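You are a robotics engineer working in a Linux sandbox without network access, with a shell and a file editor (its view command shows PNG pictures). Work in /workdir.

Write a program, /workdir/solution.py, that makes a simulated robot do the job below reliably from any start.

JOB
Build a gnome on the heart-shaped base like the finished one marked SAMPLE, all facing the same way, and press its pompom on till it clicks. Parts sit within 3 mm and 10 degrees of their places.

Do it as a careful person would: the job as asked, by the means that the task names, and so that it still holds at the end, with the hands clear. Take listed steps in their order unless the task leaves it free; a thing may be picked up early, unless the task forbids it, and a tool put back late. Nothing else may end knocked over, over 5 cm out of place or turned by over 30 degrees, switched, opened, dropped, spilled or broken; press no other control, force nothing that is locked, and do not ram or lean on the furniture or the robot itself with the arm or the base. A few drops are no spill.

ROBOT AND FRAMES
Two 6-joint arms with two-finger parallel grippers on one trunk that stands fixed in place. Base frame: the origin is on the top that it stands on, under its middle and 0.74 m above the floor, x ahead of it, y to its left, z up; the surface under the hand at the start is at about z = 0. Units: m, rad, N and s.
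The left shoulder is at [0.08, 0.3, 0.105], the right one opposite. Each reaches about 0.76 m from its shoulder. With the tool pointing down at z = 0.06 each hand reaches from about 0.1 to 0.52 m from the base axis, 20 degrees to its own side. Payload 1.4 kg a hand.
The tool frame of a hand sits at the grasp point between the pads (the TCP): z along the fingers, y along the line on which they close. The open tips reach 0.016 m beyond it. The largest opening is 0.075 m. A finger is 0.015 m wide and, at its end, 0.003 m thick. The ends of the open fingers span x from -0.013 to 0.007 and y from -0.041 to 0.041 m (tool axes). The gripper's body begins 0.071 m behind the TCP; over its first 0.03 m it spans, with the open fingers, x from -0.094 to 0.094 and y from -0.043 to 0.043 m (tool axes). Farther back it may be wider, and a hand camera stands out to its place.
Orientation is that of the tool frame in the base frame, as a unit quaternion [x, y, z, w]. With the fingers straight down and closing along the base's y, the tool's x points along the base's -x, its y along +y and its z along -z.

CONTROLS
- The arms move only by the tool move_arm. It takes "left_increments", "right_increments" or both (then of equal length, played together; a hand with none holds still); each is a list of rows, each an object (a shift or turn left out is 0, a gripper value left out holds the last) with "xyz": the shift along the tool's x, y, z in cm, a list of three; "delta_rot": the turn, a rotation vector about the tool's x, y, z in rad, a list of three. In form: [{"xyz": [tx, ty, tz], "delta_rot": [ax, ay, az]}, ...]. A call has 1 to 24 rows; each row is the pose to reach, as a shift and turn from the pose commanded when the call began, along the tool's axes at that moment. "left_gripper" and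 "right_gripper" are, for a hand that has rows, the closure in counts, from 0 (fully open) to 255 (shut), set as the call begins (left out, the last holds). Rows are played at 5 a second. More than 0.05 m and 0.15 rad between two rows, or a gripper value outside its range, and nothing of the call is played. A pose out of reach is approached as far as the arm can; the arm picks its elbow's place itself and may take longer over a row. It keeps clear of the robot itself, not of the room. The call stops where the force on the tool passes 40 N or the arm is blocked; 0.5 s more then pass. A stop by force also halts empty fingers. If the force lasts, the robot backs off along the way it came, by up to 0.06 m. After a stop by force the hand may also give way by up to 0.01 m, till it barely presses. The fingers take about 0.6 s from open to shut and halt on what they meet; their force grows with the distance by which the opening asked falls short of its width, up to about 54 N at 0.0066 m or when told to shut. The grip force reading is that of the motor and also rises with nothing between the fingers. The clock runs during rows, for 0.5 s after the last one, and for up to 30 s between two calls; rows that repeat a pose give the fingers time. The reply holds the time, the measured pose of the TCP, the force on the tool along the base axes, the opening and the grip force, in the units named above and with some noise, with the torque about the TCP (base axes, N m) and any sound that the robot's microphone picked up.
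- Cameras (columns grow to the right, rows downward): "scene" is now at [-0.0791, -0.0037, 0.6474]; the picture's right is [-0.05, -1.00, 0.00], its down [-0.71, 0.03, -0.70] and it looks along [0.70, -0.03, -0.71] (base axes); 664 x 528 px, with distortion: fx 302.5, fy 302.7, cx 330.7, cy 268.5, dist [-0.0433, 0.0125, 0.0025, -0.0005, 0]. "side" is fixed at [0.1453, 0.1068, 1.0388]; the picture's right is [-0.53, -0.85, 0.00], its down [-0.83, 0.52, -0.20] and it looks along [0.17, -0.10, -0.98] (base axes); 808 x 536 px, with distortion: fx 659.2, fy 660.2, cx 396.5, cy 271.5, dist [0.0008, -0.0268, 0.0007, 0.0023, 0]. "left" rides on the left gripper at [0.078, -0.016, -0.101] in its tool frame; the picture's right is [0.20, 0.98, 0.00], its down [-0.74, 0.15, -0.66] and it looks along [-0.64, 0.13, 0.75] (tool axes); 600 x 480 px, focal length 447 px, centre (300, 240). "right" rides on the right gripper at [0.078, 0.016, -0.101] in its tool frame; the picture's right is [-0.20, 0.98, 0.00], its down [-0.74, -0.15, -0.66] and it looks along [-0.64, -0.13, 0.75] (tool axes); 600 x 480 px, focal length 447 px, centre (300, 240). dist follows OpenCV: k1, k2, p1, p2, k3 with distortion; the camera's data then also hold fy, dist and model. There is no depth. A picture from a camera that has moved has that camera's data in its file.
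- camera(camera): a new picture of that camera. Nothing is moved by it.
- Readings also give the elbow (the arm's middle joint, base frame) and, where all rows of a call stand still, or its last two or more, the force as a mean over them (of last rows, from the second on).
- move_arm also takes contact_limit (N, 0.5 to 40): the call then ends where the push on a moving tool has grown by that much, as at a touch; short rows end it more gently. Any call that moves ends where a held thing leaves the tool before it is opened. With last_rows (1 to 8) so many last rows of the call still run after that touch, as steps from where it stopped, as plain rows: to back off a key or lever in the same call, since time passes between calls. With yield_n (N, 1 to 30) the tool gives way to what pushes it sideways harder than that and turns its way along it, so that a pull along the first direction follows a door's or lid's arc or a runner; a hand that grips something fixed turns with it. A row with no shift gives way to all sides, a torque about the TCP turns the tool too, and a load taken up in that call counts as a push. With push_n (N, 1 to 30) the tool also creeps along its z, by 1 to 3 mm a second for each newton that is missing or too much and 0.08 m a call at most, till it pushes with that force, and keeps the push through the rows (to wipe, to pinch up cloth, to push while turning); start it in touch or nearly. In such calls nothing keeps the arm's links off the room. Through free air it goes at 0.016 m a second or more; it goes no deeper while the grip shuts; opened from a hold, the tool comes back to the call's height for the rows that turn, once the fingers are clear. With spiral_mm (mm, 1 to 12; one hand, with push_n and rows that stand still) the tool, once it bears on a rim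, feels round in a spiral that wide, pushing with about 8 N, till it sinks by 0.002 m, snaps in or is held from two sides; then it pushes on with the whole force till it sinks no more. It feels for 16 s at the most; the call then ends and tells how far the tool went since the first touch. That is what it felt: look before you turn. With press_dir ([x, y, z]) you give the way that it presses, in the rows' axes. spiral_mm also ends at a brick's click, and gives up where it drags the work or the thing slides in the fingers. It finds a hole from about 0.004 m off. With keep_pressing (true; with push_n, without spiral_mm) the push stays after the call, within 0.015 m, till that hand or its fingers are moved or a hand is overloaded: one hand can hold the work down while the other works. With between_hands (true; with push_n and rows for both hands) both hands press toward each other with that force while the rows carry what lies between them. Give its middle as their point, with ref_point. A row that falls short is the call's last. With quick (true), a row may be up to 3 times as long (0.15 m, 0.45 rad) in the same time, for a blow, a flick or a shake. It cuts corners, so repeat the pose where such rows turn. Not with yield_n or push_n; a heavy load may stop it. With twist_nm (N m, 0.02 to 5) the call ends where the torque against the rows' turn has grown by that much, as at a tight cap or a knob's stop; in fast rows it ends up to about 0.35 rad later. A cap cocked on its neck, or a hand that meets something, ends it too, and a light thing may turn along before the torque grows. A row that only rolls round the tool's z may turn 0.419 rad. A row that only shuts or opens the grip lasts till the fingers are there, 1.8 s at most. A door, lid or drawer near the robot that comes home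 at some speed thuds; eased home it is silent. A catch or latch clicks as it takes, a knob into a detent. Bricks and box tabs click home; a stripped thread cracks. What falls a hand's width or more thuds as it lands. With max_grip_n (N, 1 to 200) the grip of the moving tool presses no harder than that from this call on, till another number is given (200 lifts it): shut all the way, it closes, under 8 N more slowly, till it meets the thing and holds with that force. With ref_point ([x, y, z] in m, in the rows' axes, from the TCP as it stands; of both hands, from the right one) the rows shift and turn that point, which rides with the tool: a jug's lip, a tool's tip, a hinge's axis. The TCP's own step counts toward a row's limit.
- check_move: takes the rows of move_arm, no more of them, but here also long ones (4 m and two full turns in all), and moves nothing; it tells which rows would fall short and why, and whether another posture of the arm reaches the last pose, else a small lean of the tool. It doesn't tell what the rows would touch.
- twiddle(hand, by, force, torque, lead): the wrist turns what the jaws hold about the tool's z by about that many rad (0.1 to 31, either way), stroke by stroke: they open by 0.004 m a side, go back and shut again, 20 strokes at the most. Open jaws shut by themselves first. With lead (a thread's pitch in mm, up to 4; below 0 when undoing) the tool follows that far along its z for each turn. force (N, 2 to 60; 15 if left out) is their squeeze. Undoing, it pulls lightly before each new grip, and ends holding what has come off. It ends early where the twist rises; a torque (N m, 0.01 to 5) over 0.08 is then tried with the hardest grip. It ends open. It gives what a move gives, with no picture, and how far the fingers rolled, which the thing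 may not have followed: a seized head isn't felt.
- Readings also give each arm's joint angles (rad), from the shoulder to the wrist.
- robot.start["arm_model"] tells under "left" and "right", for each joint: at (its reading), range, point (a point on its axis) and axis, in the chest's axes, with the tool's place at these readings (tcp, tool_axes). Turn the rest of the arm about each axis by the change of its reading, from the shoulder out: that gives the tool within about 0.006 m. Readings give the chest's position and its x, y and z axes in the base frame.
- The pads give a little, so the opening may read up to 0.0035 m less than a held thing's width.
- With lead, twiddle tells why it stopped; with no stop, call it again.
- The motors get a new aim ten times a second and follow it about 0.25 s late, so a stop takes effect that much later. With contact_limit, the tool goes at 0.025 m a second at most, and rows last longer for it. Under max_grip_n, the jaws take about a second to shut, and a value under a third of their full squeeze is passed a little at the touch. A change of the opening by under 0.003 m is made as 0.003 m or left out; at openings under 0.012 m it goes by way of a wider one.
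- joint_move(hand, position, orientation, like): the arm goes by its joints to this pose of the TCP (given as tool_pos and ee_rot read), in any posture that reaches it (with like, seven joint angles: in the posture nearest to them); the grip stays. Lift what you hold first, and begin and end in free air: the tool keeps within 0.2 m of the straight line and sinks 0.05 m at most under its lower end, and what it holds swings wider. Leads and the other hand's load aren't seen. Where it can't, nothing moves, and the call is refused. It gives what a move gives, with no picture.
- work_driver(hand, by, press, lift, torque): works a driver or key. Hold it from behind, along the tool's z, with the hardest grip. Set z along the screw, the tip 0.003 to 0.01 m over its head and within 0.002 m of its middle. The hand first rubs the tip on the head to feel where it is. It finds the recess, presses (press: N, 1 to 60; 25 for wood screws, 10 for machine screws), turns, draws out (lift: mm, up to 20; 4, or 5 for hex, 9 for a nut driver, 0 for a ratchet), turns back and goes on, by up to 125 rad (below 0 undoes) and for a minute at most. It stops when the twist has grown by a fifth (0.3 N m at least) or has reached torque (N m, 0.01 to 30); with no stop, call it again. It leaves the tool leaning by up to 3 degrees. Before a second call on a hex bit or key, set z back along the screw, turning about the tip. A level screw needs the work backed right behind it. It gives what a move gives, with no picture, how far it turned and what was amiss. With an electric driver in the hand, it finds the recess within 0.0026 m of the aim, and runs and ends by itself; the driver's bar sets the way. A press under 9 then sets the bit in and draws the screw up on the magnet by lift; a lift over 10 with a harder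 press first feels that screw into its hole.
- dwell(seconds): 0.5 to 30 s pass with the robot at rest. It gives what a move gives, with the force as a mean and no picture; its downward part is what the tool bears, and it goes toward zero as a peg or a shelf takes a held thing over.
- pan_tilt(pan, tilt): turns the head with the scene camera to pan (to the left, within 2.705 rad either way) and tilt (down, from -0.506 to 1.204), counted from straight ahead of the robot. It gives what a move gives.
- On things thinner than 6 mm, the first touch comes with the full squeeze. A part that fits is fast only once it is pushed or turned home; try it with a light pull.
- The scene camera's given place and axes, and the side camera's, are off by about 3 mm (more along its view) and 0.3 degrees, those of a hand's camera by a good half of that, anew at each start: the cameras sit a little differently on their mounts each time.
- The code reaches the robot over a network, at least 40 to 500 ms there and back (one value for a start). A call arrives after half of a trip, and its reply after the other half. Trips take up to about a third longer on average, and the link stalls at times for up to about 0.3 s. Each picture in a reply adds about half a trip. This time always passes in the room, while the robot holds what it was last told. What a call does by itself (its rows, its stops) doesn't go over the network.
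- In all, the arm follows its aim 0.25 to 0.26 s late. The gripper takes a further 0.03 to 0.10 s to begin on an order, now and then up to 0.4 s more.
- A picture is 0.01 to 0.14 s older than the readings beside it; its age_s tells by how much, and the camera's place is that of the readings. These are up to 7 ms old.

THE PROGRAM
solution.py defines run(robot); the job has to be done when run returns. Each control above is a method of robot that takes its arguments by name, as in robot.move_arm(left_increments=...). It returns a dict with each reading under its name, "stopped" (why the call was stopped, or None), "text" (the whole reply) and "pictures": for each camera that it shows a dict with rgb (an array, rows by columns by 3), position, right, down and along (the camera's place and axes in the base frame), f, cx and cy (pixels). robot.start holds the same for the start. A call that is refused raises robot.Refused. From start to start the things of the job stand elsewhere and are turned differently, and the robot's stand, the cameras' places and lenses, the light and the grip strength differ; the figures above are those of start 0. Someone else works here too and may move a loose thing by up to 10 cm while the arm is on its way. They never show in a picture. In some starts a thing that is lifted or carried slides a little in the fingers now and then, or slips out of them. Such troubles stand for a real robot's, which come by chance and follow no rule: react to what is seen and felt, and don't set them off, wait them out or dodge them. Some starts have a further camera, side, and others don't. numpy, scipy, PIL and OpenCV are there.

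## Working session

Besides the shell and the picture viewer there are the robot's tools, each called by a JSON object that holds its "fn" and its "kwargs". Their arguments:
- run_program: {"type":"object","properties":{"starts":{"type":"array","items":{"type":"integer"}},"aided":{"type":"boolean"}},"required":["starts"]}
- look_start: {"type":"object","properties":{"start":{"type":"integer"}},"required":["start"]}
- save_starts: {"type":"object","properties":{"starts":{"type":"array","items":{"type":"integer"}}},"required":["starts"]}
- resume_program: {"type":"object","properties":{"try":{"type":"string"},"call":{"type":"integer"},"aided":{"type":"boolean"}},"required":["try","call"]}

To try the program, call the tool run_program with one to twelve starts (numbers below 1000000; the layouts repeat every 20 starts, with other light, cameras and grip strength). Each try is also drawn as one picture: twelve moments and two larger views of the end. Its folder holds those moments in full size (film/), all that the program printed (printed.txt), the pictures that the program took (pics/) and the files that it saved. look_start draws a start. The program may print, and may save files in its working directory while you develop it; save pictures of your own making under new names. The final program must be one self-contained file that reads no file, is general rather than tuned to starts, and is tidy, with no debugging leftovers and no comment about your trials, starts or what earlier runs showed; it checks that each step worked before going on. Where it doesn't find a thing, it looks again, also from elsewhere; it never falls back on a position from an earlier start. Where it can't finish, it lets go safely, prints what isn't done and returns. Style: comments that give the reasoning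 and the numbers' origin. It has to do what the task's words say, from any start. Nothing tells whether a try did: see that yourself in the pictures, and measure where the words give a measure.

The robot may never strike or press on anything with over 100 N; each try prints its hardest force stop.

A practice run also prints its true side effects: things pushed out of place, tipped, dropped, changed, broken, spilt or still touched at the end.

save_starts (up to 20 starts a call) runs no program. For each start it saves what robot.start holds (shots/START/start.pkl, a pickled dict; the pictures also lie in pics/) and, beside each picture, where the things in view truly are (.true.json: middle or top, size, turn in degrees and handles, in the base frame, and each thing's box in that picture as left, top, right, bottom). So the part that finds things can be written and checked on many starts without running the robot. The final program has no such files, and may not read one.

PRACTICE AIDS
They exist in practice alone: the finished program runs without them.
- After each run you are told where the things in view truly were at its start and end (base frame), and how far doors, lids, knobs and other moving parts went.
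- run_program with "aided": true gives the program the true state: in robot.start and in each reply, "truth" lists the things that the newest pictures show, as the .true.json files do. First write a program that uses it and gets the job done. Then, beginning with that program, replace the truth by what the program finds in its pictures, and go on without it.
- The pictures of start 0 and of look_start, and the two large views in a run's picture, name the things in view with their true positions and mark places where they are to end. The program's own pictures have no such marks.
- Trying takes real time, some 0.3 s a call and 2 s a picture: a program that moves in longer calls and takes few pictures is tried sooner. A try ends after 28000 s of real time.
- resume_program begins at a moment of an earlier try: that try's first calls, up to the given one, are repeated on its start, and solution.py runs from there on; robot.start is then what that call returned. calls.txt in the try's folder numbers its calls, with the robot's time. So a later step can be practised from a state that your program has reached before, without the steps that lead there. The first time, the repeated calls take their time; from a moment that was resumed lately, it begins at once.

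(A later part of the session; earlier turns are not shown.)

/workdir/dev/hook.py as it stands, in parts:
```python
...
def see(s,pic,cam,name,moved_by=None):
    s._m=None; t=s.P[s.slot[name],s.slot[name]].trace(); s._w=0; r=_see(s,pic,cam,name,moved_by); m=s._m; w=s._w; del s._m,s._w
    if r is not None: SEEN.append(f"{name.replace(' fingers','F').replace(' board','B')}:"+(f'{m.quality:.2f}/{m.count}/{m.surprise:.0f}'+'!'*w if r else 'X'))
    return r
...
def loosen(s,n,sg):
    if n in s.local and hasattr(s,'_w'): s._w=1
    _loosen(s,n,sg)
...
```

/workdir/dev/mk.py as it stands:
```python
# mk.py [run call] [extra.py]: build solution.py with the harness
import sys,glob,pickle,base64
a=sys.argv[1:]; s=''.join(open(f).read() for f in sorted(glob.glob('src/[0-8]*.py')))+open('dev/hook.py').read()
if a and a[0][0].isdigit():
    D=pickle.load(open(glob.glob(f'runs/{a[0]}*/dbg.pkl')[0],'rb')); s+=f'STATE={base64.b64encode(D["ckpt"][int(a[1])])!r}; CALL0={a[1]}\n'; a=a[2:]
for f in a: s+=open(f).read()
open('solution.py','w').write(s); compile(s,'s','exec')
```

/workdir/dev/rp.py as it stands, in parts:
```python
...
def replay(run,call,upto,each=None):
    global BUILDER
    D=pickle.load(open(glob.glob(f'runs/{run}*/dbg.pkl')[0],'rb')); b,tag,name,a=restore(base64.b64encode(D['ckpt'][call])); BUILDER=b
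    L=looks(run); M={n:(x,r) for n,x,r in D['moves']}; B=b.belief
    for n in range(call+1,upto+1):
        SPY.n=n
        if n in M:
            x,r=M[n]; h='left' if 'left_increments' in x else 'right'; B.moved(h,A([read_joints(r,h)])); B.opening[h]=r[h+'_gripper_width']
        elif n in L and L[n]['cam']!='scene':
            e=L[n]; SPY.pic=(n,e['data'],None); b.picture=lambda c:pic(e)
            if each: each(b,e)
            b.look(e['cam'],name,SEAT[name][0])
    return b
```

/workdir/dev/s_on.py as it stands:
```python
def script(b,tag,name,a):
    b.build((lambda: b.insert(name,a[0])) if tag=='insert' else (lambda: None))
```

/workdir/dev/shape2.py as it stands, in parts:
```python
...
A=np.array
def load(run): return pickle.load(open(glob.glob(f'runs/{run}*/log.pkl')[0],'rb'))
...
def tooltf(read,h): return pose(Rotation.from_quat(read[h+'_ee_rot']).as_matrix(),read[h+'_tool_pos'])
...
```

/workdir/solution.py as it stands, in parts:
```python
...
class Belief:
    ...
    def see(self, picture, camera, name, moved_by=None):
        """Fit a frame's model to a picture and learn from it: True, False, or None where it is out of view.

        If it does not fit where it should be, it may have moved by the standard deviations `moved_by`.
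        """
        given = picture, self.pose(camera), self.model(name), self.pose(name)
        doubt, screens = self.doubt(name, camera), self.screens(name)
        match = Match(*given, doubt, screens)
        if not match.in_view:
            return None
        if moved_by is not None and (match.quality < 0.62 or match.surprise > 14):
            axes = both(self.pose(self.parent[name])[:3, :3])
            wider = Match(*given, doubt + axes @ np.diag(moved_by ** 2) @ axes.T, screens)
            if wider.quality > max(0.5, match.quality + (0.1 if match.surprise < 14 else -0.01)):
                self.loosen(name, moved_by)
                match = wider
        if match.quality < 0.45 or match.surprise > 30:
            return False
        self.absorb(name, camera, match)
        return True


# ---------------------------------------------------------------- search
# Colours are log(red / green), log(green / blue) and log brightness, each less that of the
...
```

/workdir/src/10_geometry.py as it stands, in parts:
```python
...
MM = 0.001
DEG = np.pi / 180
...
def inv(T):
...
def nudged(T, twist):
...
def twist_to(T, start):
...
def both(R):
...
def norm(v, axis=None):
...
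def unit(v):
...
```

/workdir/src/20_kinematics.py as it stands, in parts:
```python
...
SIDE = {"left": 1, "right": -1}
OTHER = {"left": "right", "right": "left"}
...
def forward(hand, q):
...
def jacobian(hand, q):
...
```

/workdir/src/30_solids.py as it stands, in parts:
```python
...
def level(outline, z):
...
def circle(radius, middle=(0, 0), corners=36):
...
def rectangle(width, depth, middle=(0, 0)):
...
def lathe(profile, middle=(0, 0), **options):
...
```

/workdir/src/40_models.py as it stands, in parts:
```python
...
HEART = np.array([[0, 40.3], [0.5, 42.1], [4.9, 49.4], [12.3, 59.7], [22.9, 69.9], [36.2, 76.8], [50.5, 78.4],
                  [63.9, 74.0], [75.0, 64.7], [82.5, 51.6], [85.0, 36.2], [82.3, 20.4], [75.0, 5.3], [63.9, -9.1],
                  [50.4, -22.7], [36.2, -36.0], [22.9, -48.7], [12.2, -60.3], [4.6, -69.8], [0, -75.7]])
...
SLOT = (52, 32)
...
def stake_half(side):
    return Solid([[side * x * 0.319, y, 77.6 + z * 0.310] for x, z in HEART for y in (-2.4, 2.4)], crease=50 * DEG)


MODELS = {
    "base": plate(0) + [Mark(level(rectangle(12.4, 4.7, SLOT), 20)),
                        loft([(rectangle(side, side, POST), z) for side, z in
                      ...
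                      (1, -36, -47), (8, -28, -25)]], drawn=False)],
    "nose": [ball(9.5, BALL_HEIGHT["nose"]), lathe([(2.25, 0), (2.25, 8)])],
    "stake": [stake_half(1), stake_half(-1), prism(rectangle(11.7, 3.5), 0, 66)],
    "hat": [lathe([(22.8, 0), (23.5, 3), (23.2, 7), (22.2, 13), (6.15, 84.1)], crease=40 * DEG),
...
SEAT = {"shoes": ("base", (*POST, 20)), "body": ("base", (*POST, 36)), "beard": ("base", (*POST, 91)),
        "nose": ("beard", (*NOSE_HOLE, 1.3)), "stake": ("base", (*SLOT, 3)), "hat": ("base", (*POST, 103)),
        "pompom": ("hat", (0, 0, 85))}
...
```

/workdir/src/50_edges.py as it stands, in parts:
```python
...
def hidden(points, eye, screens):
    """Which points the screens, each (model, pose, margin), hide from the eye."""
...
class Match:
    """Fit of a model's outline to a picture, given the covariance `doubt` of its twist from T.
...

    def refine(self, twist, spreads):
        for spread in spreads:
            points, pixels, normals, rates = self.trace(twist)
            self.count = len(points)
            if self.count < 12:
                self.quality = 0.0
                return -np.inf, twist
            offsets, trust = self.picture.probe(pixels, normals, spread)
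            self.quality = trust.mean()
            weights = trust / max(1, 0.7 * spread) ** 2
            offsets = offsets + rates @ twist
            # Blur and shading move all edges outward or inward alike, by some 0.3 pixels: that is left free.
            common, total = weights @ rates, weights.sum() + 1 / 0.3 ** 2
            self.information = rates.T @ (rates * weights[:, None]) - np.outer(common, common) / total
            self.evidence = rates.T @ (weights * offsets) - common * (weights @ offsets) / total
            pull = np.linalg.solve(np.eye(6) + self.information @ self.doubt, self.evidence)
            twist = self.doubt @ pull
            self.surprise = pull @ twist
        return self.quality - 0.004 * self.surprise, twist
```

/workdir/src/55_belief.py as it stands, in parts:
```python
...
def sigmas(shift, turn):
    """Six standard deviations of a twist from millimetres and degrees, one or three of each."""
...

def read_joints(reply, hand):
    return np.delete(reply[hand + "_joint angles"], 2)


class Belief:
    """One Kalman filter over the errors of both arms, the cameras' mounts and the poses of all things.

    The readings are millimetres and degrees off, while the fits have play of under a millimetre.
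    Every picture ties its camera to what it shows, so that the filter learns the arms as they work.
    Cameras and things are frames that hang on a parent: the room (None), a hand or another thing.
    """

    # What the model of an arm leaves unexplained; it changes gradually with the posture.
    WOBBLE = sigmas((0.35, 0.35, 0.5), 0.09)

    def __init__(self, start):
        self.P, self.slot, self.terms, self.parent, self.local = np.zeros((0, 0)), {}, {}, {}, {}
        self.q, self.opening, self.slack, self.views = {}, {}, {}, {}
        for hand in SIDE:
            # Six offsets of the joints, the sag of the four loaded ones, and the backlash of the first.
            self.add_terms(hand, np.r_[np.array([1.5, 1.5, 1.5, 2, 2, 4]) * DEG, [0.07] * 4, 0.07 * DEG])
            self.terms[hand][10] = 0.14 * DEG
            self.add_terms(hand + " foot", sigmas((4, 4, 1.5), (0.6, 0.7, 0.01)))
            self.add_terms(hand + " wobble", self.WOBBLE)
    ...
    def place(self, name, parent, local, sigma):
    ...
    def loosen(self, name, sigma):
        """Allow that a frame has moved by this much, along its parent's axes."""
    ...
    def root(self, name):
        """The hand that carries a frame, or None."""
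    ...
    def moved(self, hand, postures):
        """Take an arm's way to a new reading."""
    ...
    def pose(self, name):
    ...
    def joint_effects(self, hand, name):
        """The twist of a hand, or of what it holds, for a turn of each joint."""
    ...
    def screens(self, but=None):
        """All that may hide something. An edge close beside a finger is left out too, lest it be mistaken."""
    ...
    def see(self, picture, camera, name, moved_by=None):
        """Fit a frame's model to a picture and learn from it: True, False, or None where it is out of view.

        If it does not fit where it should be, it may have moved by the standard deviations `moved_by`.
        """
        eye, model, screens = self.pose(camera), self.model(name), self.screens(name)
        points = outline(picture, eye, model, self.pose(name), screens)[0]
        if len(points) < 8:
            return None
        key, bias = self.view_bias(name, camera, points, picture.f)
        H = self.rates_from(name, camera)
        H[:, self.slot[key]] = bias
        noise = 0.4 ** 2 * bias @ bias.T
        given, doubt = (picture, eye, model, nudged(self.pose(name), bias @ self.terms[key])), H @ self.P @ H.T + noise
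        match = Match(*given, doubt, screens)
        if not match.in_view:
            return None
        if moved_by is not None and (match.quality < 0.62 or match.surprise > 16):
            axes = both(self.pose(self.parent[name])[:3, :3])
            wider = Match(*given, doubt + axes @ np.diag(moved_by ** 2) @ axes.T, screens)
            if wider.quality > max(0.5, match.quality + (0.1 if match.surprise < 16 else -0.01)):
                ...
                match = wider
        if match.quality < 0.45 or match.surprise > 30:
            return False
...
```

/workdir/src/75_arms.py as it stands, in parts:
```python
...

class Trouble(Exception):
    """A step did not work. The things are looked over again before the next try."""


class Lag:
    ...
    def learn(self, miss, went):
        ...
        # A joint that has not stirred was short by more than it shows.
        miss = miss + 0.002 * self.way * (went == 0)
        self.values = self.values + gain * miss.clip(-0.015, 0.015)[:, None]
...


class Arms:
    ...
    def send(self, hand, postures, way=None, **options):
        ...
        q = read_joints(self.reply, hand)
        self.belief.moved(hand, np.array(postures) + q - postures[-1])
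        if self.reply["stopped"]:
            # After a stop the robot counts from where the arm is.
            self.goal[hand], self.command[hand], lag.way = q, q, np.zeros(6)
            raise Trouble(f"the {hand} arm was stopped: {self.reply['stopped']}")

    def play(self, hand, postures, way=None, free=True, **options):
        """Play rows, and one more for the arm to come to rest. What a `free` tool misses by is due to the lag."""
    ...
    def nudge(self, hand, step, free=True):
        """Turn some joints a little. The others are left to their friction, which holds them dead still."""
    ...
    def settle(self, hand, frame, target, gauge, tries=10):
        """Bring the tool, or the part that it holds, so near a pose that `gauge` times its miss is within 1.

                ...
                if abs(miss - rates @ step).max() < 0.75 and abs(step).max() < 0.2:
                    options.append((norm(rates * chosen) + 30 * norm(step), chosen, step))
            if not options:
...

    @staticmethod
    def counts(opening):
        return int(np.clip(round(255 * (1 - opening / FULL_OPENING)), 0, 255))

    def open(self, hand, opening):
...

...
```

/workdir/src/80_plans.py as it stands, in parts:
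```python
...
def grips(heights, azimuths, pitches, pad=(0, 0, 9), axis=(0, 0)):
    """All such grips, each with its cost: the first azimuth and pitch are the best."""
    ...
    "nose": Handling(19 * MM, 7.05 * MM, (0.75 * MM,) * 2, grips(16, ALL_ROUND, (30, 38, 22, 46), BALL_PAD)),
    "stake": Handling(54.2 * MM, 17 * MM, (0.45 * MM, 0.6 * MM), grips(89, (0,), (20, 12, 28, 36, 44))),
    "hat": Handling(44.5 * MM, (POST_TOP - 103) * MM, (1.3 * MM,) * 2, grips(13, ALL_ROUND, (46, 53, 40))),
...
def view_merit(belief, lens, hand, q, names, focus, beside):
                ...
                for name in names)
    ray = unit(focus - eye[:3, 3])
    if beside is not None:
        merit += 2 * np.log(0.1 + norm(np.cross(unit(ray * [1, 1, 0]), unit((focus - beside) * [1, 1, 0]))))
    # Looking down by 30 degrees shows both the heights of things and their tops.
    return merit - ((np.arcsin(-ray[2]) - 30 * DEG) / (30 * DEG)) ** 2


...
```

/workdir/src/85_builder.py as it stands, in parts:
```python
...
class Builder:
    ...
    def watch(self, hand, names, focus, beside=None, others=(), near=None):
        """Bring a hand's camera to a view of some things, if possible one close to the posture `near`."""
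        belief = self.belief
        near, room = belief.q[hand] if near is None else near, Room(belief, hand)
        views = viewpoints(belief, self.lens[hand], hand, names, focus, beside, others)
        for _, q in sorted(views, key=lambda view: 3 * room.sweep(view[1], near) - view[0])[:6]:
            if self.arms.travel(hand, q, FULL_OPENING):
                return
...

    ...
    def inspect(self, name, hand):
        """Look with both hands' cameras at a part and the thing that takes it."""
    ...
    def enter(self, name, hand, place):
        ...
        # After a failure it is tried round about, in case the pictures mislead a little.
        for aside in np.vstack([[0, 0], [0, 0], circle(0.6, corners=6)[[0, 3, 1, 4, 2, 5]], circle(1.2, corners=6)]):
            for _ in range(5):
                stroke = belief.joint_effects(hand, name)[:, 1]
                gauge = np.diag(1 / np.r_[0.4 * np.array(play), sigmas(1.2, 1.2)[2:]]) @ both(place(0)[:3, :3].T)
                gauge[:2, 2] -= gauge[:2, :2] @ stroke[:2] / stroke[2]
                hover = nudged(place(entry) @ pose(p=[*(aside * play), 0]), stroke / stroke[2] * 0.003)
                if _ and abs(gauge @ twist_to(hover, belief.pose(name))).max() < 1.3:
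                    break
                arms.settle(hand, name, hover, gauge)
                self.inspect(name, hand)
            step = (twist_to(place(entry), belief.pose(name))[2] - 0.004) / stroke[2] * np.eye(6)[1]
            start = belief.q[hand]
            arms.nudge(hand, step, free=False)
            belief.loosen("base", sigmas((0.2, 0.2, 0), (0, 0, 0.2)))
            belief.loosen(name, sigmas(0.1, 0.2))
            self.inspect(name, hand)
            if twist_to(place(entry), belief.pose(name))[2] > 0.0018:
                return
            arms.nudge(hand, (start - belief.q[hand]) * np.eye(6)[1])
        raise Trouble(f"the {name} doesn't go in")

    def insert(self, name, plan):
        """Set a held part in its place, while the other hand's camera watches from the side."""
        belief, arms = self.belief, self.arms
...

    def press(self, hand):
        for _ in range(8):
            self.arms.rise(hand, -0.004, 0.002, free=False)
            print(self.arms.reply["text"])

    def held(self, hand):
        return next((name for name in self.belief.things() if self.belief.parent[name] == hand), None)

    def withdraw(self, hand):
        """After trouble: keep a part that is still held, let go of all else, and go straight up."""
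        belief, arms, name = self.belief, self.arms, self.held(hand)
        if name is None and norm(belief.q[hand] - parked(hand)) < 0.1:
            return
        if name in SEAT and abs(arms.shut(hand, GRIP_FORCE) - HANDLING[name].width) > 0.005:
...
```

```bash
cd /workdir; cat > /tmp/p.py <<'E'
import re
def sub(f,a,b,n=1):
    s=open(f).read(); assert s.count(a)>=1,(f,a); assert n==0 or s.count(a)==n,(f,a,s.count(a)); open(f,'w').write(s.replace(a,b))
def between(f,a,b,new):
    s=open(f).read(); i=s.index(a); j=s.index(b,i) if b else len(s); open(f,'w').write(s[:i]+new+s[j:])
E
cp /tmp/p.py dev/p.py; cat > /tmp/e.py <<'E'
exec(open('dev/p.py').read())
f='src/40_models.py'
sub(f,"side * x * 0.319, y, 77.6 + z * 0.310] for x, z in HEART for y in (-2.4, 2.4)","side * x * 0.32, y, 77.3 + z * 0.315] for x, z in HEART for y in (-2.1, 2.1)")
sub(f,"rectangle(11.7, 3.5)","rectangle(12.1, 4)")
sub(f,"rectangle(12.4, 4.7, SLOT)","rectangle(12.6, 4.85, SLOT)")
sub(f,"(*SLOT, 3)","(*SLOT, 7)")
sub(f,"lathe([(2.25, 0), (2.25, 8)])","lathe([(2, 0), (2.45, 0.8), (2.45, 8)], crease=50 * DEG)")
f='src/80_plans.py'
sub(f,"17 * MM, (0.45 * MM, 0.6 * MM), grips(89, (0,), (20, 12, 28, 36, 44))","13 * MM, (0.45 * MM, 0.5 * MM), grips(89, (0,), (12, 20, 5, 28, 36, 44))")
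between(f,"    ray = unit(focus - eye[:3, 3])\n","    # Looking down by 30","""    ray = unit(focus - eye[:3, 3])
    if beside is not None:
        merit += 2 * np.log(0.1 + norm(np.cross(unit(ray * [1, 1, 0]), unit((focus - beside) * [1, 1, 0]))))
        around = focus + level(circle(0.012, corners=8), 0.003)
        merit -= 4 * hidden(around, eye, [screen for screen in belief.screens(names[0])]).mean()
""")
sub(f,"[screen for screen in belief.screens(names[0])]","belief.screens(names[0])")
f='src/55_belief.py'
between(f,"        if moved_by is not None and (match.quality","        if match.quality < 0.45","""        if moved_by is not None and (match.quality < 0.62 or match.surprise > 14):
            # The thing may have moved, or an arm between it and the camera.
            loose = {hand + " wobble": self.JOLT for hand in SIDE if (self.root(name) == hand) != (self.root(camera) == hand)}
            loose[name] = moved_by
            extra = sum(H[:, self.slot[key]] * sigma ** 2 @ H[:, self.slot[key]].T for key, sigma in loose.items())
            wider = Match(*given, doubt + extra, screens)
            if wider.quality > max(0.5, match.quality + (0.1 if match.surprise < 14 else -0.02)):
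                # No more is given up of what is known than the picture calls for.
                share = next((s for s in (0, 0.04, 0.08, 0.16, 0.3, 0.6) if wider.solve(doubt + s ** 2 * extra)[1] < 8), 1)
                for key, sigma in loose.items():
                    self.loosen(key, share * sigma)
                match = wider
""")
sub(f,"    WOBBLE = sigmas((0.35, 0.35, 0.5), 0.09)\n","    WOBBLE = sigmas((0.35, 0.35, 0.5), 0.09)\n    JOLT = sigmas(2, 0.5)\n")
f='src/50_edges.py'
between(f,"            pull = np.linalg.solve(np.eye(6) + self.information @ self.doubt","        return self.quality - 0.004","""            twist, self.surprise = self.solve(self.doubt)
""")
sub(f,"    def refine(self, twist, spreads):",'''    def solve(self, doubt):
        """The likeliest twist under a given doubt, and its squared size in sigmas."""
        pull = np.linalg.solve(np.eye(6) + self.information @ doubt, self.evidence)
        return doubt @ pull, pull @ doubt @ pull

    def refine(self, twist, spreads):''')
E
python3 /tmp/e.py; cat > dev/a4.py <<'E'
exec(open('dev/rp.py').read())
b=replay('023',268,400)
import re
for x in LINES: print(re.sub(r'(leftF|sample|nose|shoes|body):\S+ ','',x)[:150])
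E
sed -i "s/    if n in s.local and hasattr(s,'_w'): s._w=1/    if n in s.local and hasattr(s,'_w'): s._w=sg[0]*1000/; s/+'!'\*w if r/+(f'!{w:.1f}' if w else '') if r/" dev/hook.py; python3 dev/a4.py
```

```text
272    0 look r  stake:0.72/262/1 base:0.82/93/6 beard:0.85/104/1  [stake xy [-1.3  0.7] z 33.1 (entry+20.1) rot [ 0.3 -0.0 -0.0]]
273    0 look l  base:0.89/140/1 stake:0.78/148/4 beard:0.83/128/2  [stake xy [-1.2  0.3] z 33.6 (entry+20.6) rot [0.3 0.0 0.0]]
275    0 look r  stake:0.77/263/1 base:0.82/111/1 beard:0.81/112/1  [stake xy [-0.2 -2.0] z 16.5 (entry+3.5) rot [-0.3 -0.1  0.5]]
276    0 look l  base:0.89/140/2 stake:0.78/121/0 beard:0.82/130/2  [stake xy [-0.2 -2.0] z 16.5 (entry+3.5) rot [-0.3 -0.1  0.5]]
287    0 look r  stake:0.76/263/1 base:0.83/110/3 beard:0.83/115/0  [stake xy [ 0.1 -1.4] z 13.8 (entry+0.8) rot [-0.2 -0.1 -0.3]]
288    0 look l  base:0.89/140/0!0.6 stake:0.78/127/0 beard:0.85/134/0  [stake xy [ 0.9 -1.7] z 13.8 (entry+0.8) rot [-0.2 -0.1 -0.5]]
299    0 look r  stake:0.76/263/0 base:0.84/116/5 beard:0.83/104/0  [stake xy [-2.4  1.2] z 17.4 (entry+4.4) rot [ 0.3  0.5 -0.6]]
300    0 look l  base:0.90/139/0!0.3 stake:0.79/140/0 beard:0.82/135/1  [stake xy [-1.9  1.0] z 17.4 (entry+4.4) rot [ 0.3  0.5 -0.8]]
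311    0 look r  stake:0.77/263/0 base:0.86/114/1 beard:0.83/107/0  [stake xy [-2.4  0.5] z 16.6 (entry+3.6) rot [-0.2  0.4  0.1]]
312    0 look l  base:0.89/139/12 stake:0.79/139/0 beard:0.81/138/3  [stake xy [-2.4  0.5] z 16.7 (entry+3.7) rot [-0.1  0.4  0.0]]
323    0 look r  stake:0.75/263/0 base:0.84/119/10 beard:0.83/116/0  [stake xy [-3.6  1.6] z 15.0 (entry+2.0) rot [ 0.0  0.7 -0.0]]
324    0 look l  base:0.92/138/0!0.3 stake:0.80/144/1 beard:0.85/137/0  [stake xy [-3.2  1.5] z 15.0 (entry+2.0) rot [ 0.0  0.7 -0.1]]
334    0 look r  stake:0.76/262/1 base:0.84/117/10 beard:0.83/110/0  [stake xy [-2.6  0.4] z 15.4 (entry+2.4) rot [-0.1  0.7 -0.5]]
335    0 look l  base:0.91/140/0!0.3 stake:0.78/142/1 beard:0.86/137/0  [stake xy [-2.1  0.1] z 15.3 (entry+2.3) rot [-0.1  0.6 -0.8]]
337    0 look r  stake:0.75/252/0 base:0.84/118/7 beard:0.81/111/0  [stake xy [-1.9  0.2] z 13.0 (entry+0.0) rot [-0.3  0.4 -0.7]]
338    0 look l  base:0.91/141/1 stake:0.77/138/1 beard:0.85/137/0  [stake xy [-1.9  0.0] z 13.1 (entry+0.1) rot [-0.3  0.4 -0.7]]
344    0 look r  stake:0.76/262/0 base:0.85/116/1 beard:0.81/108/0  [stake xy [-3.0  0.8] z 14.5 (entry+1.5) rot [-0.1  0.7 -0.6]]
345    0 look l  base:0.91/139/1 stake:0.79/142/1 beard:0.84/137/0  [stake xy [-3.0  0.9] z 14.4 (entry+1.4) rot [-0.1  0.7 -0.6]]
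349    0 look r  stake:0.76/262/0 base:0.86/114/1 beard:0.80/108/0  [stake xy [-3.5  1.9] z 16.8 (entry+3.8) rot [ 0.3  0.9 -0.7]]
350    0 look l  base:0.91/139/1 stake:0.78/147/1 beard:0.84/137/0  [stake xy [-3.5  2.0] z 16.7 (entry+3.7) rot [ 0.3  0.9 -0.7]]
352    0 look r  stake:0.76/262/0 base:0.87/117/8 beard:0.84/107/0  [stake xy [-4.0  1.5] z 16.8 (entry+3.8) rot [ 0.1  1.0 -0.1]]
353    0 look l  base:0.92/139/1 stake:0.80/147/0 beard:0.85/137/0  [stake xy [-4.0  1.5] z 16.8 (entry+3.8) rot [ 0.1  1.0 -0.1]]
355    0 look r  stake:0.76/251/0 base:0.84/116/4 beard:0.83/110/1  [stake xy [-2.3  2.0] z 13.1 (entry+0.1) rot [-0.3  0.6 -0.2]]
356    0 look l  base:0.92/138/1 stake:0.80/143/1 beard:0.84/137/0  [stake xy [-2.3  1.9] z 13.2 (entry+0.2) rot [-0.3  0.6 -0.2]]
360    0 look r  stake:0.76/263/0 base:0.83/117/6 beard:0.86/109/1  [stake xy [-2.7  1.6] z 15.8 (entry+2.8) rot [ 0.1  1.0 -0.2]]
361    0 look l  base:0.92/138/1 stake:0.72/156/1 beard:0.85/137/0  [stake xy [-2.7  1.7] z 15.7 (entry+2.7) rot [ 0.1  1.0 -0.2]]
372    0 look r  stake:0.75/263/0 base:0.86/115/0 beard:0.83/106/0  [stake xy [-3.7  2.5] z 16.2 (entry+3.2) rot [ 0.2  1.2 -0.2]]
373    0 look l  base:0.92/138/2 stake:0.76/159/0 beard:0.84/137/0  [stake xy [-3.7  2.5] z 16.2 (entry+3.2) rot [ 0.2  1.2 -0.2]]
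384    0 look r  stake:0.75/262/0 base:0.87/116/5 beard:0.82/105/0  [stake xy [-3.3  2.9] z 17.2 (entry+4.2) rot [0.1 1.0 0.2]]
385    0 look l  base:0.92/139/3 stake:0.78/167/0 beard:0.83/137/0  [stake xy [-3.3  3.0] z 17.2 (entry+4.2) rot [0.1 1.0 0.2]]
396    0 look r  stake:0.76/263/0 base:0.86/114/2 beard:0.83/111/0  [stake xy [-4.0  2.7] z 15.4 (entry+2.4) rot [ 0.6  1.1 -0.2]]
397    0 look l  base:0.90/137/4 stake:0.78/159/0 beard:0.84/137/0  [stake xy [-4.0  2.7] z 15.4 (entry+2.4) rot [ 0.6  1.1 -0.2]]
```

```bash
cd /workdir; cat > /tmp/t.py <<'E'
exec(open('dev/shape2.py').read())
D=pickle.load(open('runs/023_start3/dbg.pkl','rb')); last=None
for n,a,r in D['moves']:
    if 270<n<420 or 26<n<60:
        q=np.round(read_joints(r,'left')*1000); 
        if last is None or (q!=last).any(): print(n,'L' if 'left_increments' in a else 'r',q,np.round(A(r['left_tool_pos'])*1000,1))
        last=q
E
python3 /tmp/t.py | head -50
```

```text
27 r [ 848. -126. 1946.  443. 1651.  115.] [328.2   8.4 177.4]
31 L [ 852. -119. 1993.  386. 1667.  119.] [330.2   7.8 164.6]
34 L [ 853. -105. 1993.  389. 1667.  119.] [329.7   7.3 159.1]
35 L [ 853. -106. 1991.  389. 1667.  119.] [330.    7.1 160.4]
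36 L [ 855. -108. 1991.  389. 1667.  119.] [329.2   6.8 161.3]
37 L [ 852. -113. 1991.  389. 1662.  117.] [329.8   7.3 162.6]
40 L [ 853. -113. 1991.  389. 1660.  117.] [328.9   6.5 163.2]
41 L [ 850. -113. 1988.  387. 1653.  117.] [329.7   6.  164.4]
42 L [ 853. -127. 2011.  361. 1655.  119.] [328.5   5.8 164.1]
43 L [ 853. -126. 2011.  372. 1655.  119.] [327.2   6.7 162.3]
44 L [ 855. -126. 2011.  365. 1655.  119.] [327.9   5.7 163.3]
47 L [ 855. -108. 2009.  367. 1656.  117.] [328.4   4.9 157.6]
50 L [ 866. -101. 2098.  244. 1684.  134.] [330.4   2.2 137.9]
51 L [ 873.  -79. 2162.  169. 1682.  143.] [326.9   1.  114.6]
52 L [ 871.  -47. 2234.   75. 1679.  143.] [326.5   1.9  90.2]
53 L [ 873.   -7. 2302.  -35. 1679.  145.] [325.7   1.8  65.7]
54 L [ 874.   24. 2334.  -98. 1681.  145.] [325.4   1.1  51.8]
57 L [ 874.   24. 2334.  -99. 1681.  147.] [325.4   0.9  52. ]
58 L [ 873.  -33. 2265.   26. 1676.  147.] [325.1   0.9  79.7]
271 L [  372.   159.  1660.  1161.  1091. -1281.] [363.1 139.6 124.3]
277 r [  372.   159.  1658.  1161.  1091. -1281.] [363.2 139.2 124.5]
280 r [  374.   159.  1658.  1161.  1091. -1281.] [363.2 139.4 124.5]
284 r [  374.   159.  1656.  1161.  1091. -1281.] [363.4 139.1 124.6]
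291 r [  374.   161.  1656.  1161.  1091. -1281.] [363.6 138.6 124.8]
293 r [  374.   161.  1655.  1161.  1091. -1281.] [363.7 138.5 124.8]
301 r [  375.   161.  1655.  1161.  1091. -1281.] [363.9 138.2 124.9]
306 r [  375.   161.  1655.  1159.  1091. -1281.] [364.  138.  125.1]
308 r [  375.   161.  1653.  1159.  1091. -1281.] [364.  138.  125.1]
310 r [  375.   161.  1653.  1159.  1091. -1283.] [364.  137.9 125.1]
318 r [  375.   162.  1653.  1159.  1091. -1283.] [364.2 137.7 125.2]
331 r [  375.   162.  1653.  1159.  1089. -1285.] [364.5 137.5 125.3]
332 r [  375.   162.  1651.  1159.  1089. -1285.] [364.5 137.5 125.3]
339 r [  375.   162.  1651.  1159.  1087. -1285.] [364.6 137.4 125.1]
354 r [  375.   164.  1651.  1159.  1087. -1285.] [364.7 137.2 125.1]
374 r [  375.   164.  1651.  1159.  1087. -1286.] [364.8 137.  125. ]
390 r [  375.   164.  1651.  1159.  1086. -1286.] [365.  136.7 124.7]
400 r [  375.   166.  1651.  1159.  1086. -1286.] [365.  136.7 124.6]
```

```bash
cd /workdir; cat > /tmp/t.py <<'E'
exec(open('dev/shape2.py').read())
np.set_printoptions(precision=2)
D=pickle.load(open('runs/023_start3/dbg.pkl','rb')); M={n:r for n,a,r in D['moves']}
print(D['looks'][40]['data'])
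for h,rng in (('left',range(500,520)),):
  for n in rng:
    if n in M: r=M[n]; print(n,A(r[h+'_tool_pos'])*1000,r[h+'_ee_rot'],(A(r[h+'_tool_pos'])-forward(h,read_joints(r,h))[:3,3])*1000)
for h in SIDE:
    E=A([twist_to(tooltf(r,h),forward(h,read_joints(r,h))) for r in M.values()])*1000; print(h,E.mean(0),E.std(0))
    X=[]
    for e in D['looks']:
        if e['cam']==h and e['n']-1 in M:
            d=e['data']; u,_,v=np.linalg.svd(np.c_[d['right'],d['down'],d['along']]); C=pose(u@v,d['position']); r=M[e['n']-1]
            X.append([inv(tooltf(r,h))@C,inv(forward(h,read_joints(r,h)))@C])
    for k in (0,1):
        E=A([twist_to(x[k],X[0][k]) for x in X])*1000; print(' mount',k,len(X),E.std(0))
E
python3 /tmp/t.py | head -50
```

```text
{'position': array([ 0.25, -0.1 ,  0.2 ]), 'right': array([-0.69,  0.69,  0.21]), 'down': array([ 0.2 , -0.09,  0.97]), 'along': array([ 0.69,  0.72, -0.07]), 'f': 447.1, 'cx': 300.0, 'cy': 240.0, 'age_s': 0.029}
500 [365.1 136.1 124.4] [0.728, 0.637, -0.18, 0.178] [-0.13 -0.28  0.62]
501 [365.1 136.1 124.4] [0.728, 0.637, -0.18, 0.178] [-0.13 -0.28  0.62]
502 [365.1 136.1 124.4] [0.728, 0.637, -0.18, 0.178] [-0.13 -0.28  0.62]
503 [365.1 136.1 124.4] [0.728, 0.637, -0.18, 0.178] [-0.13 -0.28  0.62]
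504 [365.1 136.1 124.4] [0.728, 0.637, -0.18, 0.178] [-0.13 -0.28  0.62]
505 [365.1 136.1 124.4] [0.728, 0.637, -0.18, 0.178] [-0.13 -0.28  0.62]
506 [365.1 136.1 124.4] [0.728, 0.637, -0.18, 0.178] [-0.13 -0.28  0.62]
507 [365.1 136.1 124.4] [0.728, 0.637, -0.18, 0.178] [-0.13 -0.28  0.62]
508 [365.1 136.1 124.4] [0.728, 0.637, -0.18, 0.178] [-0.13 -0.28  0.62]
511 [365.1 136.1 124.4] [0.728, 0.637, -0.18, 0.178] [-0.13 -0.28  0.62]
512 [365.1 136.1 124.4] [0.728, 0.637, -0.18, 0.178] [-0.13 -0.28  0.62]
513 [365.1 136.1 124.4] [0.728, 0.637, -0.18, 0.178] [-0.13 -0.28  0.62]
514 [365.1 136.1 124.4] [0.728, 0.637, -0.18, 0.178] [-0.13 -0.28  0.62]
515 [365.1 136.1 124.4] [0.728, 0.637, -0.18, 0.178] [-0.13 -0.28  0.62]
516 [365.1 136.1 124.4] [0.728, 0.637, -0.18, 0.178] [-0.13 -0.28  0.62]
517 [365.1 136.1 124.4] [0.728, 0.637, -0.18, 0.178] [-0.13 -0.28  0.62]
518 [365.1 136.1 124.4] [0.728, 0.637, -0.18, 0.178] [-0.13 -0.28  0.62]
519 [365.1 136.  124.4] [0.728, 0.637, -0.18, 0.178] [-0.58 -0.2   0.06]
left [-0.11 -0.06  0.03  0.04  0.21 -0.1 ] [0.26 0.22 0.27 0.96 1.17 1.04]
 mount 0 54 [0.24 0.32 0.29 1.21 0.97 1.07]
 mount 1 54 [0.24 0.35 0.26 0.85 0.85 0.97]
right [ 0.    0.02  0.02  0.05  0.09 -0.03] [0.23 0.24 0.29 1.09 1.22 1.21]
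 mount 0 107 [0.2  0.29 0.22 0.88 0.9  0.81]
 mount 1 107 [0.23 0.31 0.29 0.78 1.17 0.87]
```

```bash
cd /workdir; cat > /tmp/t.py <<'E'
exec(open('dev/shape2.py').read())
np.set_printoptions(precision=5)
D=pickle.load(open('runs/023_start3/dbg.pkl','rb')); M={n:r for n,a,r in D['moves']}
for e in D['looks']:
    if e['cam']=='left' and 500<e['n']<600: d=e['data']; print(e['n'],d['position'],d['right'],d['along'],M[e['n']-2]['left_tool_pos'])
print(M[500].keys())
E
python3 /tmp/t.py | head -50
```

```text
510 [0.3621 0.2555 0.1733] [ 0.9963  0.051  -0.0691] [ 0.0249 -0.9413 -0.3368] [0.3651, 0.1361, 0.1244]
522 [0.3621 0.2554 0.1732] [ 0.9963  0.0508 -0.0691] [ 0.0247 -0.9414 -0.3366] [0.3651, 0.136, 0.1243]
534 [0.3622 0.2554 0.1732] [ 0.9963  0.0507 -0.0692] [ 0.0245 -0.9414 -0.3364] [0.3651, 0.136, 0.1243]
537 [0.3622 0.2554 0.1732] [ 0.9963  0.0506 -0.0692] [ 0.0245 -0.9414 -0.3364] [0.3651, 0.136, 0.1243]
540 [0.3622 0.2554 0.1732] [ 0.9963  0.0506 -0.0692] [ 0.0244 -0.9415 -0.3364] [0.3651, 0.136, 0.1243]
551 [0.3622 0.2553 0.1731] [ 0.9964  0.0504 -0.0692] [ 0.0243 -0.9415 -0.3362] [0.3651, 0.1359, 0.1243]
554 [0.3622 0.2553 0.1731] [ 0.9964  0.0504 -0.0692] [ 0.0243 -0.9415 -0.3362] [0.3651, 0.1359, 0.1243]
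567 [0.3623 0.2553 0.1731] [ 0.9964  0.0503 -0.0693] [ 0.0242 -0.9415 -0.3361] [0.3651, 0.1359, 0.1243]
571 [0.3623 0.2553 0.1731] [ 0.9964  0.0502 -0.0693] [ 0.0241 -0.9415 -0.336 ] [0.3651, 0.1359, 0.1243]
574 [0.3623 0.2553 0.1731] [ 0.9964  0.0502 -0.0693] [ 0.0241 -0.9415 -0.336 ] [0.3651, 0.1359, 0.1243]
587 [0.3623 0.2553 0.173 ] [ 0.9964  0.05   -0.0693] [ 0.024  -0.9416 -0.3358] [0.3651, 0.1359, 0.1242]
599 [0.3623 0.2556 0.1731] [ 0.9964  0.0503 -0.0691] [ 0.0242 -0.9416 -0.3358] [0.3651, 0.1358, 0.1242]
dict_keys(['stopped', 'clock', 'left_tool_pos', 'left_ee_rot', 'left_wrist_force', 'left_ft_torque', 'left_gripper_width', 'left_grasp_force', 'left_joint angles', 'left_elbow', 'right_tool_pos', 'right_ee_rot', 'right_wrist_force', 'right_ft_torque', 'right_gripper_width', 'right_grasp_force', 'right_joint angles', 'right_elbow', "right joints allow a turn about the tool's z of", 'chest position', 'chest axes', 'head pan, tilt'])
```

```bash
cd /workdir
cat > /tmp/e.py <<'E'
exec(open('dev/p.py').read())
f='src/55_belief.py'
between(f,"def read_joints","class Belief",'''def read_joints(reply, hand):
    """The joints read in steps of 1.5 mrad. The tool's pose, told to 0.1 mm and 2 mrad, refines them."""
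    q = np.delete(reply[hand + "_joint angles"], 2)
    told = pose(Rotation.from_quat(reply[hand + "_ee_rot"]).as_matrix(), reply[hand + "_tool_pos"])
    scale = 0.0005 / sigmas(0.07, 0.035)
    J = scale[:, None] * jacobian(hand, q)
    return q + np.linalg.solve(J.T @ J + np.eye(6), J.T @ (scale * twist_to(told, forward(hand, q))))


''')
f='src/75_arms.py'
sub(f,"(went == 0)","(abs(went) < 0.001)")
sub(f,"""        self.belief.moved(hand, np.array(postures) + q - postures[-1])
""","""        self.belief.moved(hand, np.array(postures) + q - postures[-1])
        # An arm at rest creeps toward its command, by millimetres in a minute.
        self.belief.moved(OTHER[hand], [read_joints(self.reply, OTHER[hand])])
""")
sub(f,"options.append((norm(rates * chosen) + 30 * norm(step), chosen, step))","options.append((norm(rates * chosen * scatter) + 30 * norm(step), chosen, step))")
sub(f,"""        belief = self.belief
        for attempt in range(tries + 1):
            T = belief.pose(frame)
            miss = gauge @ twist_to(target, T)
""","""        belief, friction = self.belief, self.lag[hand].values[:, 1]
        # The more friction a joint has, the farther it jumps when it breaks loose.
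        scatter = friction / friction.mean()
        for attempt in range(tries + 1):
            miss = gauge @ twist_to(target, belief.pose(frame))
""")
sub(f,"""    @staticmethod
    def counts""",'''    def bear(self, hand, frame, start, force):
        """Push down from the posture `start`, through the origin of a held part, with a force in newtons.

        A soft joint gives way by its torque over its stiffness. Commanding just that keeps the push upright.
        """
        torques = -force * self.belief.joint_effects(hand, frame)[2]
        rows = np.linspace(self.goal[hand], start + torques / STIFFNESS, 4)[1:]
        self.play(hand, rows, np.clip(torques / 0.3, -1, 1), free=False)

    @staticmethod
    def counts''')
sub(f,"class Trouble(Exception)","# Newton metres for each radian that a joint is off its command, as the wrist's force reading shows.\nSTIFFNESS = np.array([80, 80, 80, 40, 10, 10])\n\n\nclass Trouble(Exception)")
f='src/85_builder.py'
between(f,"        for aside in np.vstack([[0, 0], [0, 0]","    def insert(",'''        for aside in np.vstack([[0, 0], [0, 0], circle(0.6, corners=6)[[0, 3, 1, 4, 2, 5]], circle(1.2, corners=6)]):
            for again in range(5):
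                stroke = belief.joint_effects(hand, name)[:, 1]
                gauge = np.diag(1 / np.r_[0.5 * np.array(play), sigmas(2, 1.3)[2:]]) @ both(place(0)[:3, :3].T)
                gauge[:2, 2] -= gauge[:2, :2] @ stroke[:2] / stroke[2]
                hover = nudged(place(entry) @ pose(p=[*(aside * play), 0]), stroke / stroke[2] * 0.004)
                if again and abs(gauge @ twist_to(hover, belief.pose(name))).max() < 1.3:
                    break
                arms.settle(hand, name, hover, gauge)
                self.inspect(name, hand)
            # Where it lands on the rim instead, the 5.5 mm too many press with some 3 N.
            step = (twist_to(place(entry), belief.pose(name))[2] - 0.0055) / stroke[2] * np.eye(6)[1]
            start = belief.q[hand]
            arms.nudge(hand, step, free=False)
            belief.loosen("base", sigmas((0.2, 0.2, 0), (0, 0, 0.2)))
            belief.loosen(name, sigmas(0.1, 0.2))
            self.inspect(name, hand)
            if twist_to(place(entry), belief.pose(name))[2] > 0.002:
                return
            arms.nudge(hand, (start - belief.q[hand]) * np.eye(6)[1])
        raise Trouble(f"the {name} doesn't go in")

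''')
between(f,"    def press(self","    def held(",'''    def press(self, hand):
        """Press the pompom on, harder step by step, till it clicks. Such a fit takes 5 to 25 N."""
        arms, start = self.arms, self.belief.q[hand]
        for force in range(4, 36, 3):
            arms.bear(hand, "pompom", start, force)
            if arms.reply.get("heard"):
                break
        clicked = arms.reply.get("heard")
        arms.bear(hand, "pompom", start, 0)
        if not clicked:
            raise Trouble("the pompom doesn't click")

''')
E
python3 /tmp/e.py; sed -i "s/A(\[read_joints(r,h)\]))/A([read_joints(r,h)])); B.moved(OTHER[h],[read_joints(r,OTHER[h])])/" dev/rp.py; sed -i 's/268,400/268,340/' dev/a4.py; python3 dev/a4.py; python3 dev/mk.py 023 268 dev/s_on.py
```

```text
272    0 look r  stake:0.72/262/1 base:0.82/93/4 beard:0.85/104/1  [stake xy [-1.3  0.8] z 33.1 (entry+20.1) rot [ 0.3 -0.0 -0.0]]
273    0 look l  base:0.88/141/1 stake:0.79/147/4 beard:0.83/127/2  [stake xy [-1.3  0.4] z 33.6 (entry+20.6) rot [0.4 0.0 0.1]]
275    0 look r  stake:0.77/263/1 base:0.83/111/0 beard:0.82/112/0  [stake xy [-0.2 -1.9] z 16.5 (entry+3.5) rot [-0.3 -0.1  0.5]]
276    0 look l  base:0.89/140/1 stake:0.78/120/1 beard:0.84/130/1  [stake xy [-0.2 -1.9] z 16.5 (entry+3.5) rot [-0.3 -0.1  0.5]]
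287    0 look r  stake:0.76/263/1 base:0.82/111/1 beard:0.83/114/0  [stake xy [ 0.2 -1.5] z 13.8 (entry+0.8) rot [-0.2 -0.1 -0.3]]
288    0 look l  base:0.89/140/1 stake:0.77/125/0 beard:0.84/136/0  [stake xy [ 0.2 -1.4] z 13.8 (entry+0.8) rot [-0.2 -0.1 -0.3]]
299    0 look r  stake:0.76/263/0 base:0.84/115/3 beard:0.83/105/0  [stake xy [-2.5  1.3] z 17.3 (entry+4.3) rot [ 0.2  0.5 -0.5]]
300    0 look l  base:0.89/140/0 stake:0.80/141/0 beard:0.83/135/0  [stake xy [-2.5  1.2] z 17.4 (entry+4.4) rot [ 0.2  0.5 -0.5]]
311    0 look r  stake:0.77/263/0 base:0.86/114/0 beard:0.84/109/0  [stake xy [-2.5  0.7] z 16.5 (entry+3.5) rot [-0.2  0.3  0.2]]
312    0 look l  base:0.90/139/0 stake:0.78/141/0 beard:0.83/138/0  [stake xy [-2.5  0.6] z 16.6 (entry+3.6) rot [-0.2  0.3  0.2]]
323    0 look r  stake:0.75/263/0 base:0.85/117/2 beard:0.84/116/0  [stake xy [-3.7  1.7] z 15.0 (entry+2.0) rot [-0.0  0.7  0.2]]
324    0 look l  base:0.92/137/1 stake:0.80/145/0 beard:0.84/138/0  [stake xy [-3.7  1.7] z 14.9 (entry+1.9) rot [-0.0  0.7  0.2]]
334    0 look r  stake:0.76/262/1 base:0.85/117/3 beard:0.83/110/0  [stake xy [-2.7  0.6] z 15.3 (entry+2.3) rot [-0.1  0.7 -0.4]]
335    0 look l  base:0.92/140/0 stake:0.78/140/1 beard:0.85/138/0  [stake xy [-2.6  0.5] z 15.4 (entry+2.4) rot [-0.1  0.7 -0.3]]
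337    0 look r  stake:0.75/252/0 base:0.85/115/6 beard:0.82/112/0  [stake xy [-1.9  0.1] z 13.1 (entry+0.1) rot [-0.4  0.4 -0.4]]
338    0 look l  base:0.91/140/0 stake:0.77/139/0 beard:0.84/138/0  [stake xy [-1.9  0.0] z 13.2 (entry+0.2) rot [-0.4  0.4 -0.4]]
```

{"fn": "resume_program", "kwargs": {"try": "023_start3", "call": 268, "aided": true}}

```text
start 3: the program ran to its end; ended at 612 s after 119 calls; force stops 0; side effects: none; picture: runs/024_start3/film.png
truly, at the start (base frame, m): gnome base middle [0.315, -0.006, 0.064], turned -99.0 degrees; gnome shoe block middle [0.249, 0.313, 0.023], turned -92.0 degrees; gnome body middle [0.343, 0.22, 0.043], turned -92.0 degrees; gnome beard middle [0.347, 0.31, 0.052], turned -92.0 degrees; gnome nose middle [0.292, -0.146, 0.013], turned -110.0 degrees; gnome hat middle [0.342, -0.336, 0.075], turned -71.0 degrees; heart stake middle [0.328, -0.235, 0.054], turned -71.0 degrees; pink pompom middle [0.223, -0.297, 0.04], turned -71.0 degrees; beard board middle [0.295, 0.267, 0.041], turned -92.0 degrees; sample gnome middle [0.526, -0.265, 0.121], turned -74.0 degrees; hat board middle [0.273, -0.301, 0.014], turned -71.0 degrees
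truly, at the end (base frame, m): gnome base middle [0.321, -0.002, 0.064], turned -74.0 degrees; gnome shoe block middle [0.323, 0.014, 0.028], turned -74.0 degrees; gnome body middle [0.335, 0.017, 0.064], turned -75.0 degrees; gnome beard middle [0.325, 0.014, 0.074], turned -74.0 degrees; gnome nose middle [0.303, 0.007, 0.105], turned -49.0 degrees; gnome hat middle [0.335, 0.017, 0.15], turned -74.0 degrees; heart stake middle [0.361, -0.044, 0.058], turned -74.0 degrees; pink pompom middle [0.335, 0.017, 0.2], turned -44.0 degrees; hat board middle [0.273, -0.301, 0.014], turned -71.0 degrees; beard board middle [0.295, 0.267, 0.041], turned -92.0 degrees; sample gnome middle [0.526, -0.265, 0.121], turned -74.0 degrees
378  591 !!  snap
```

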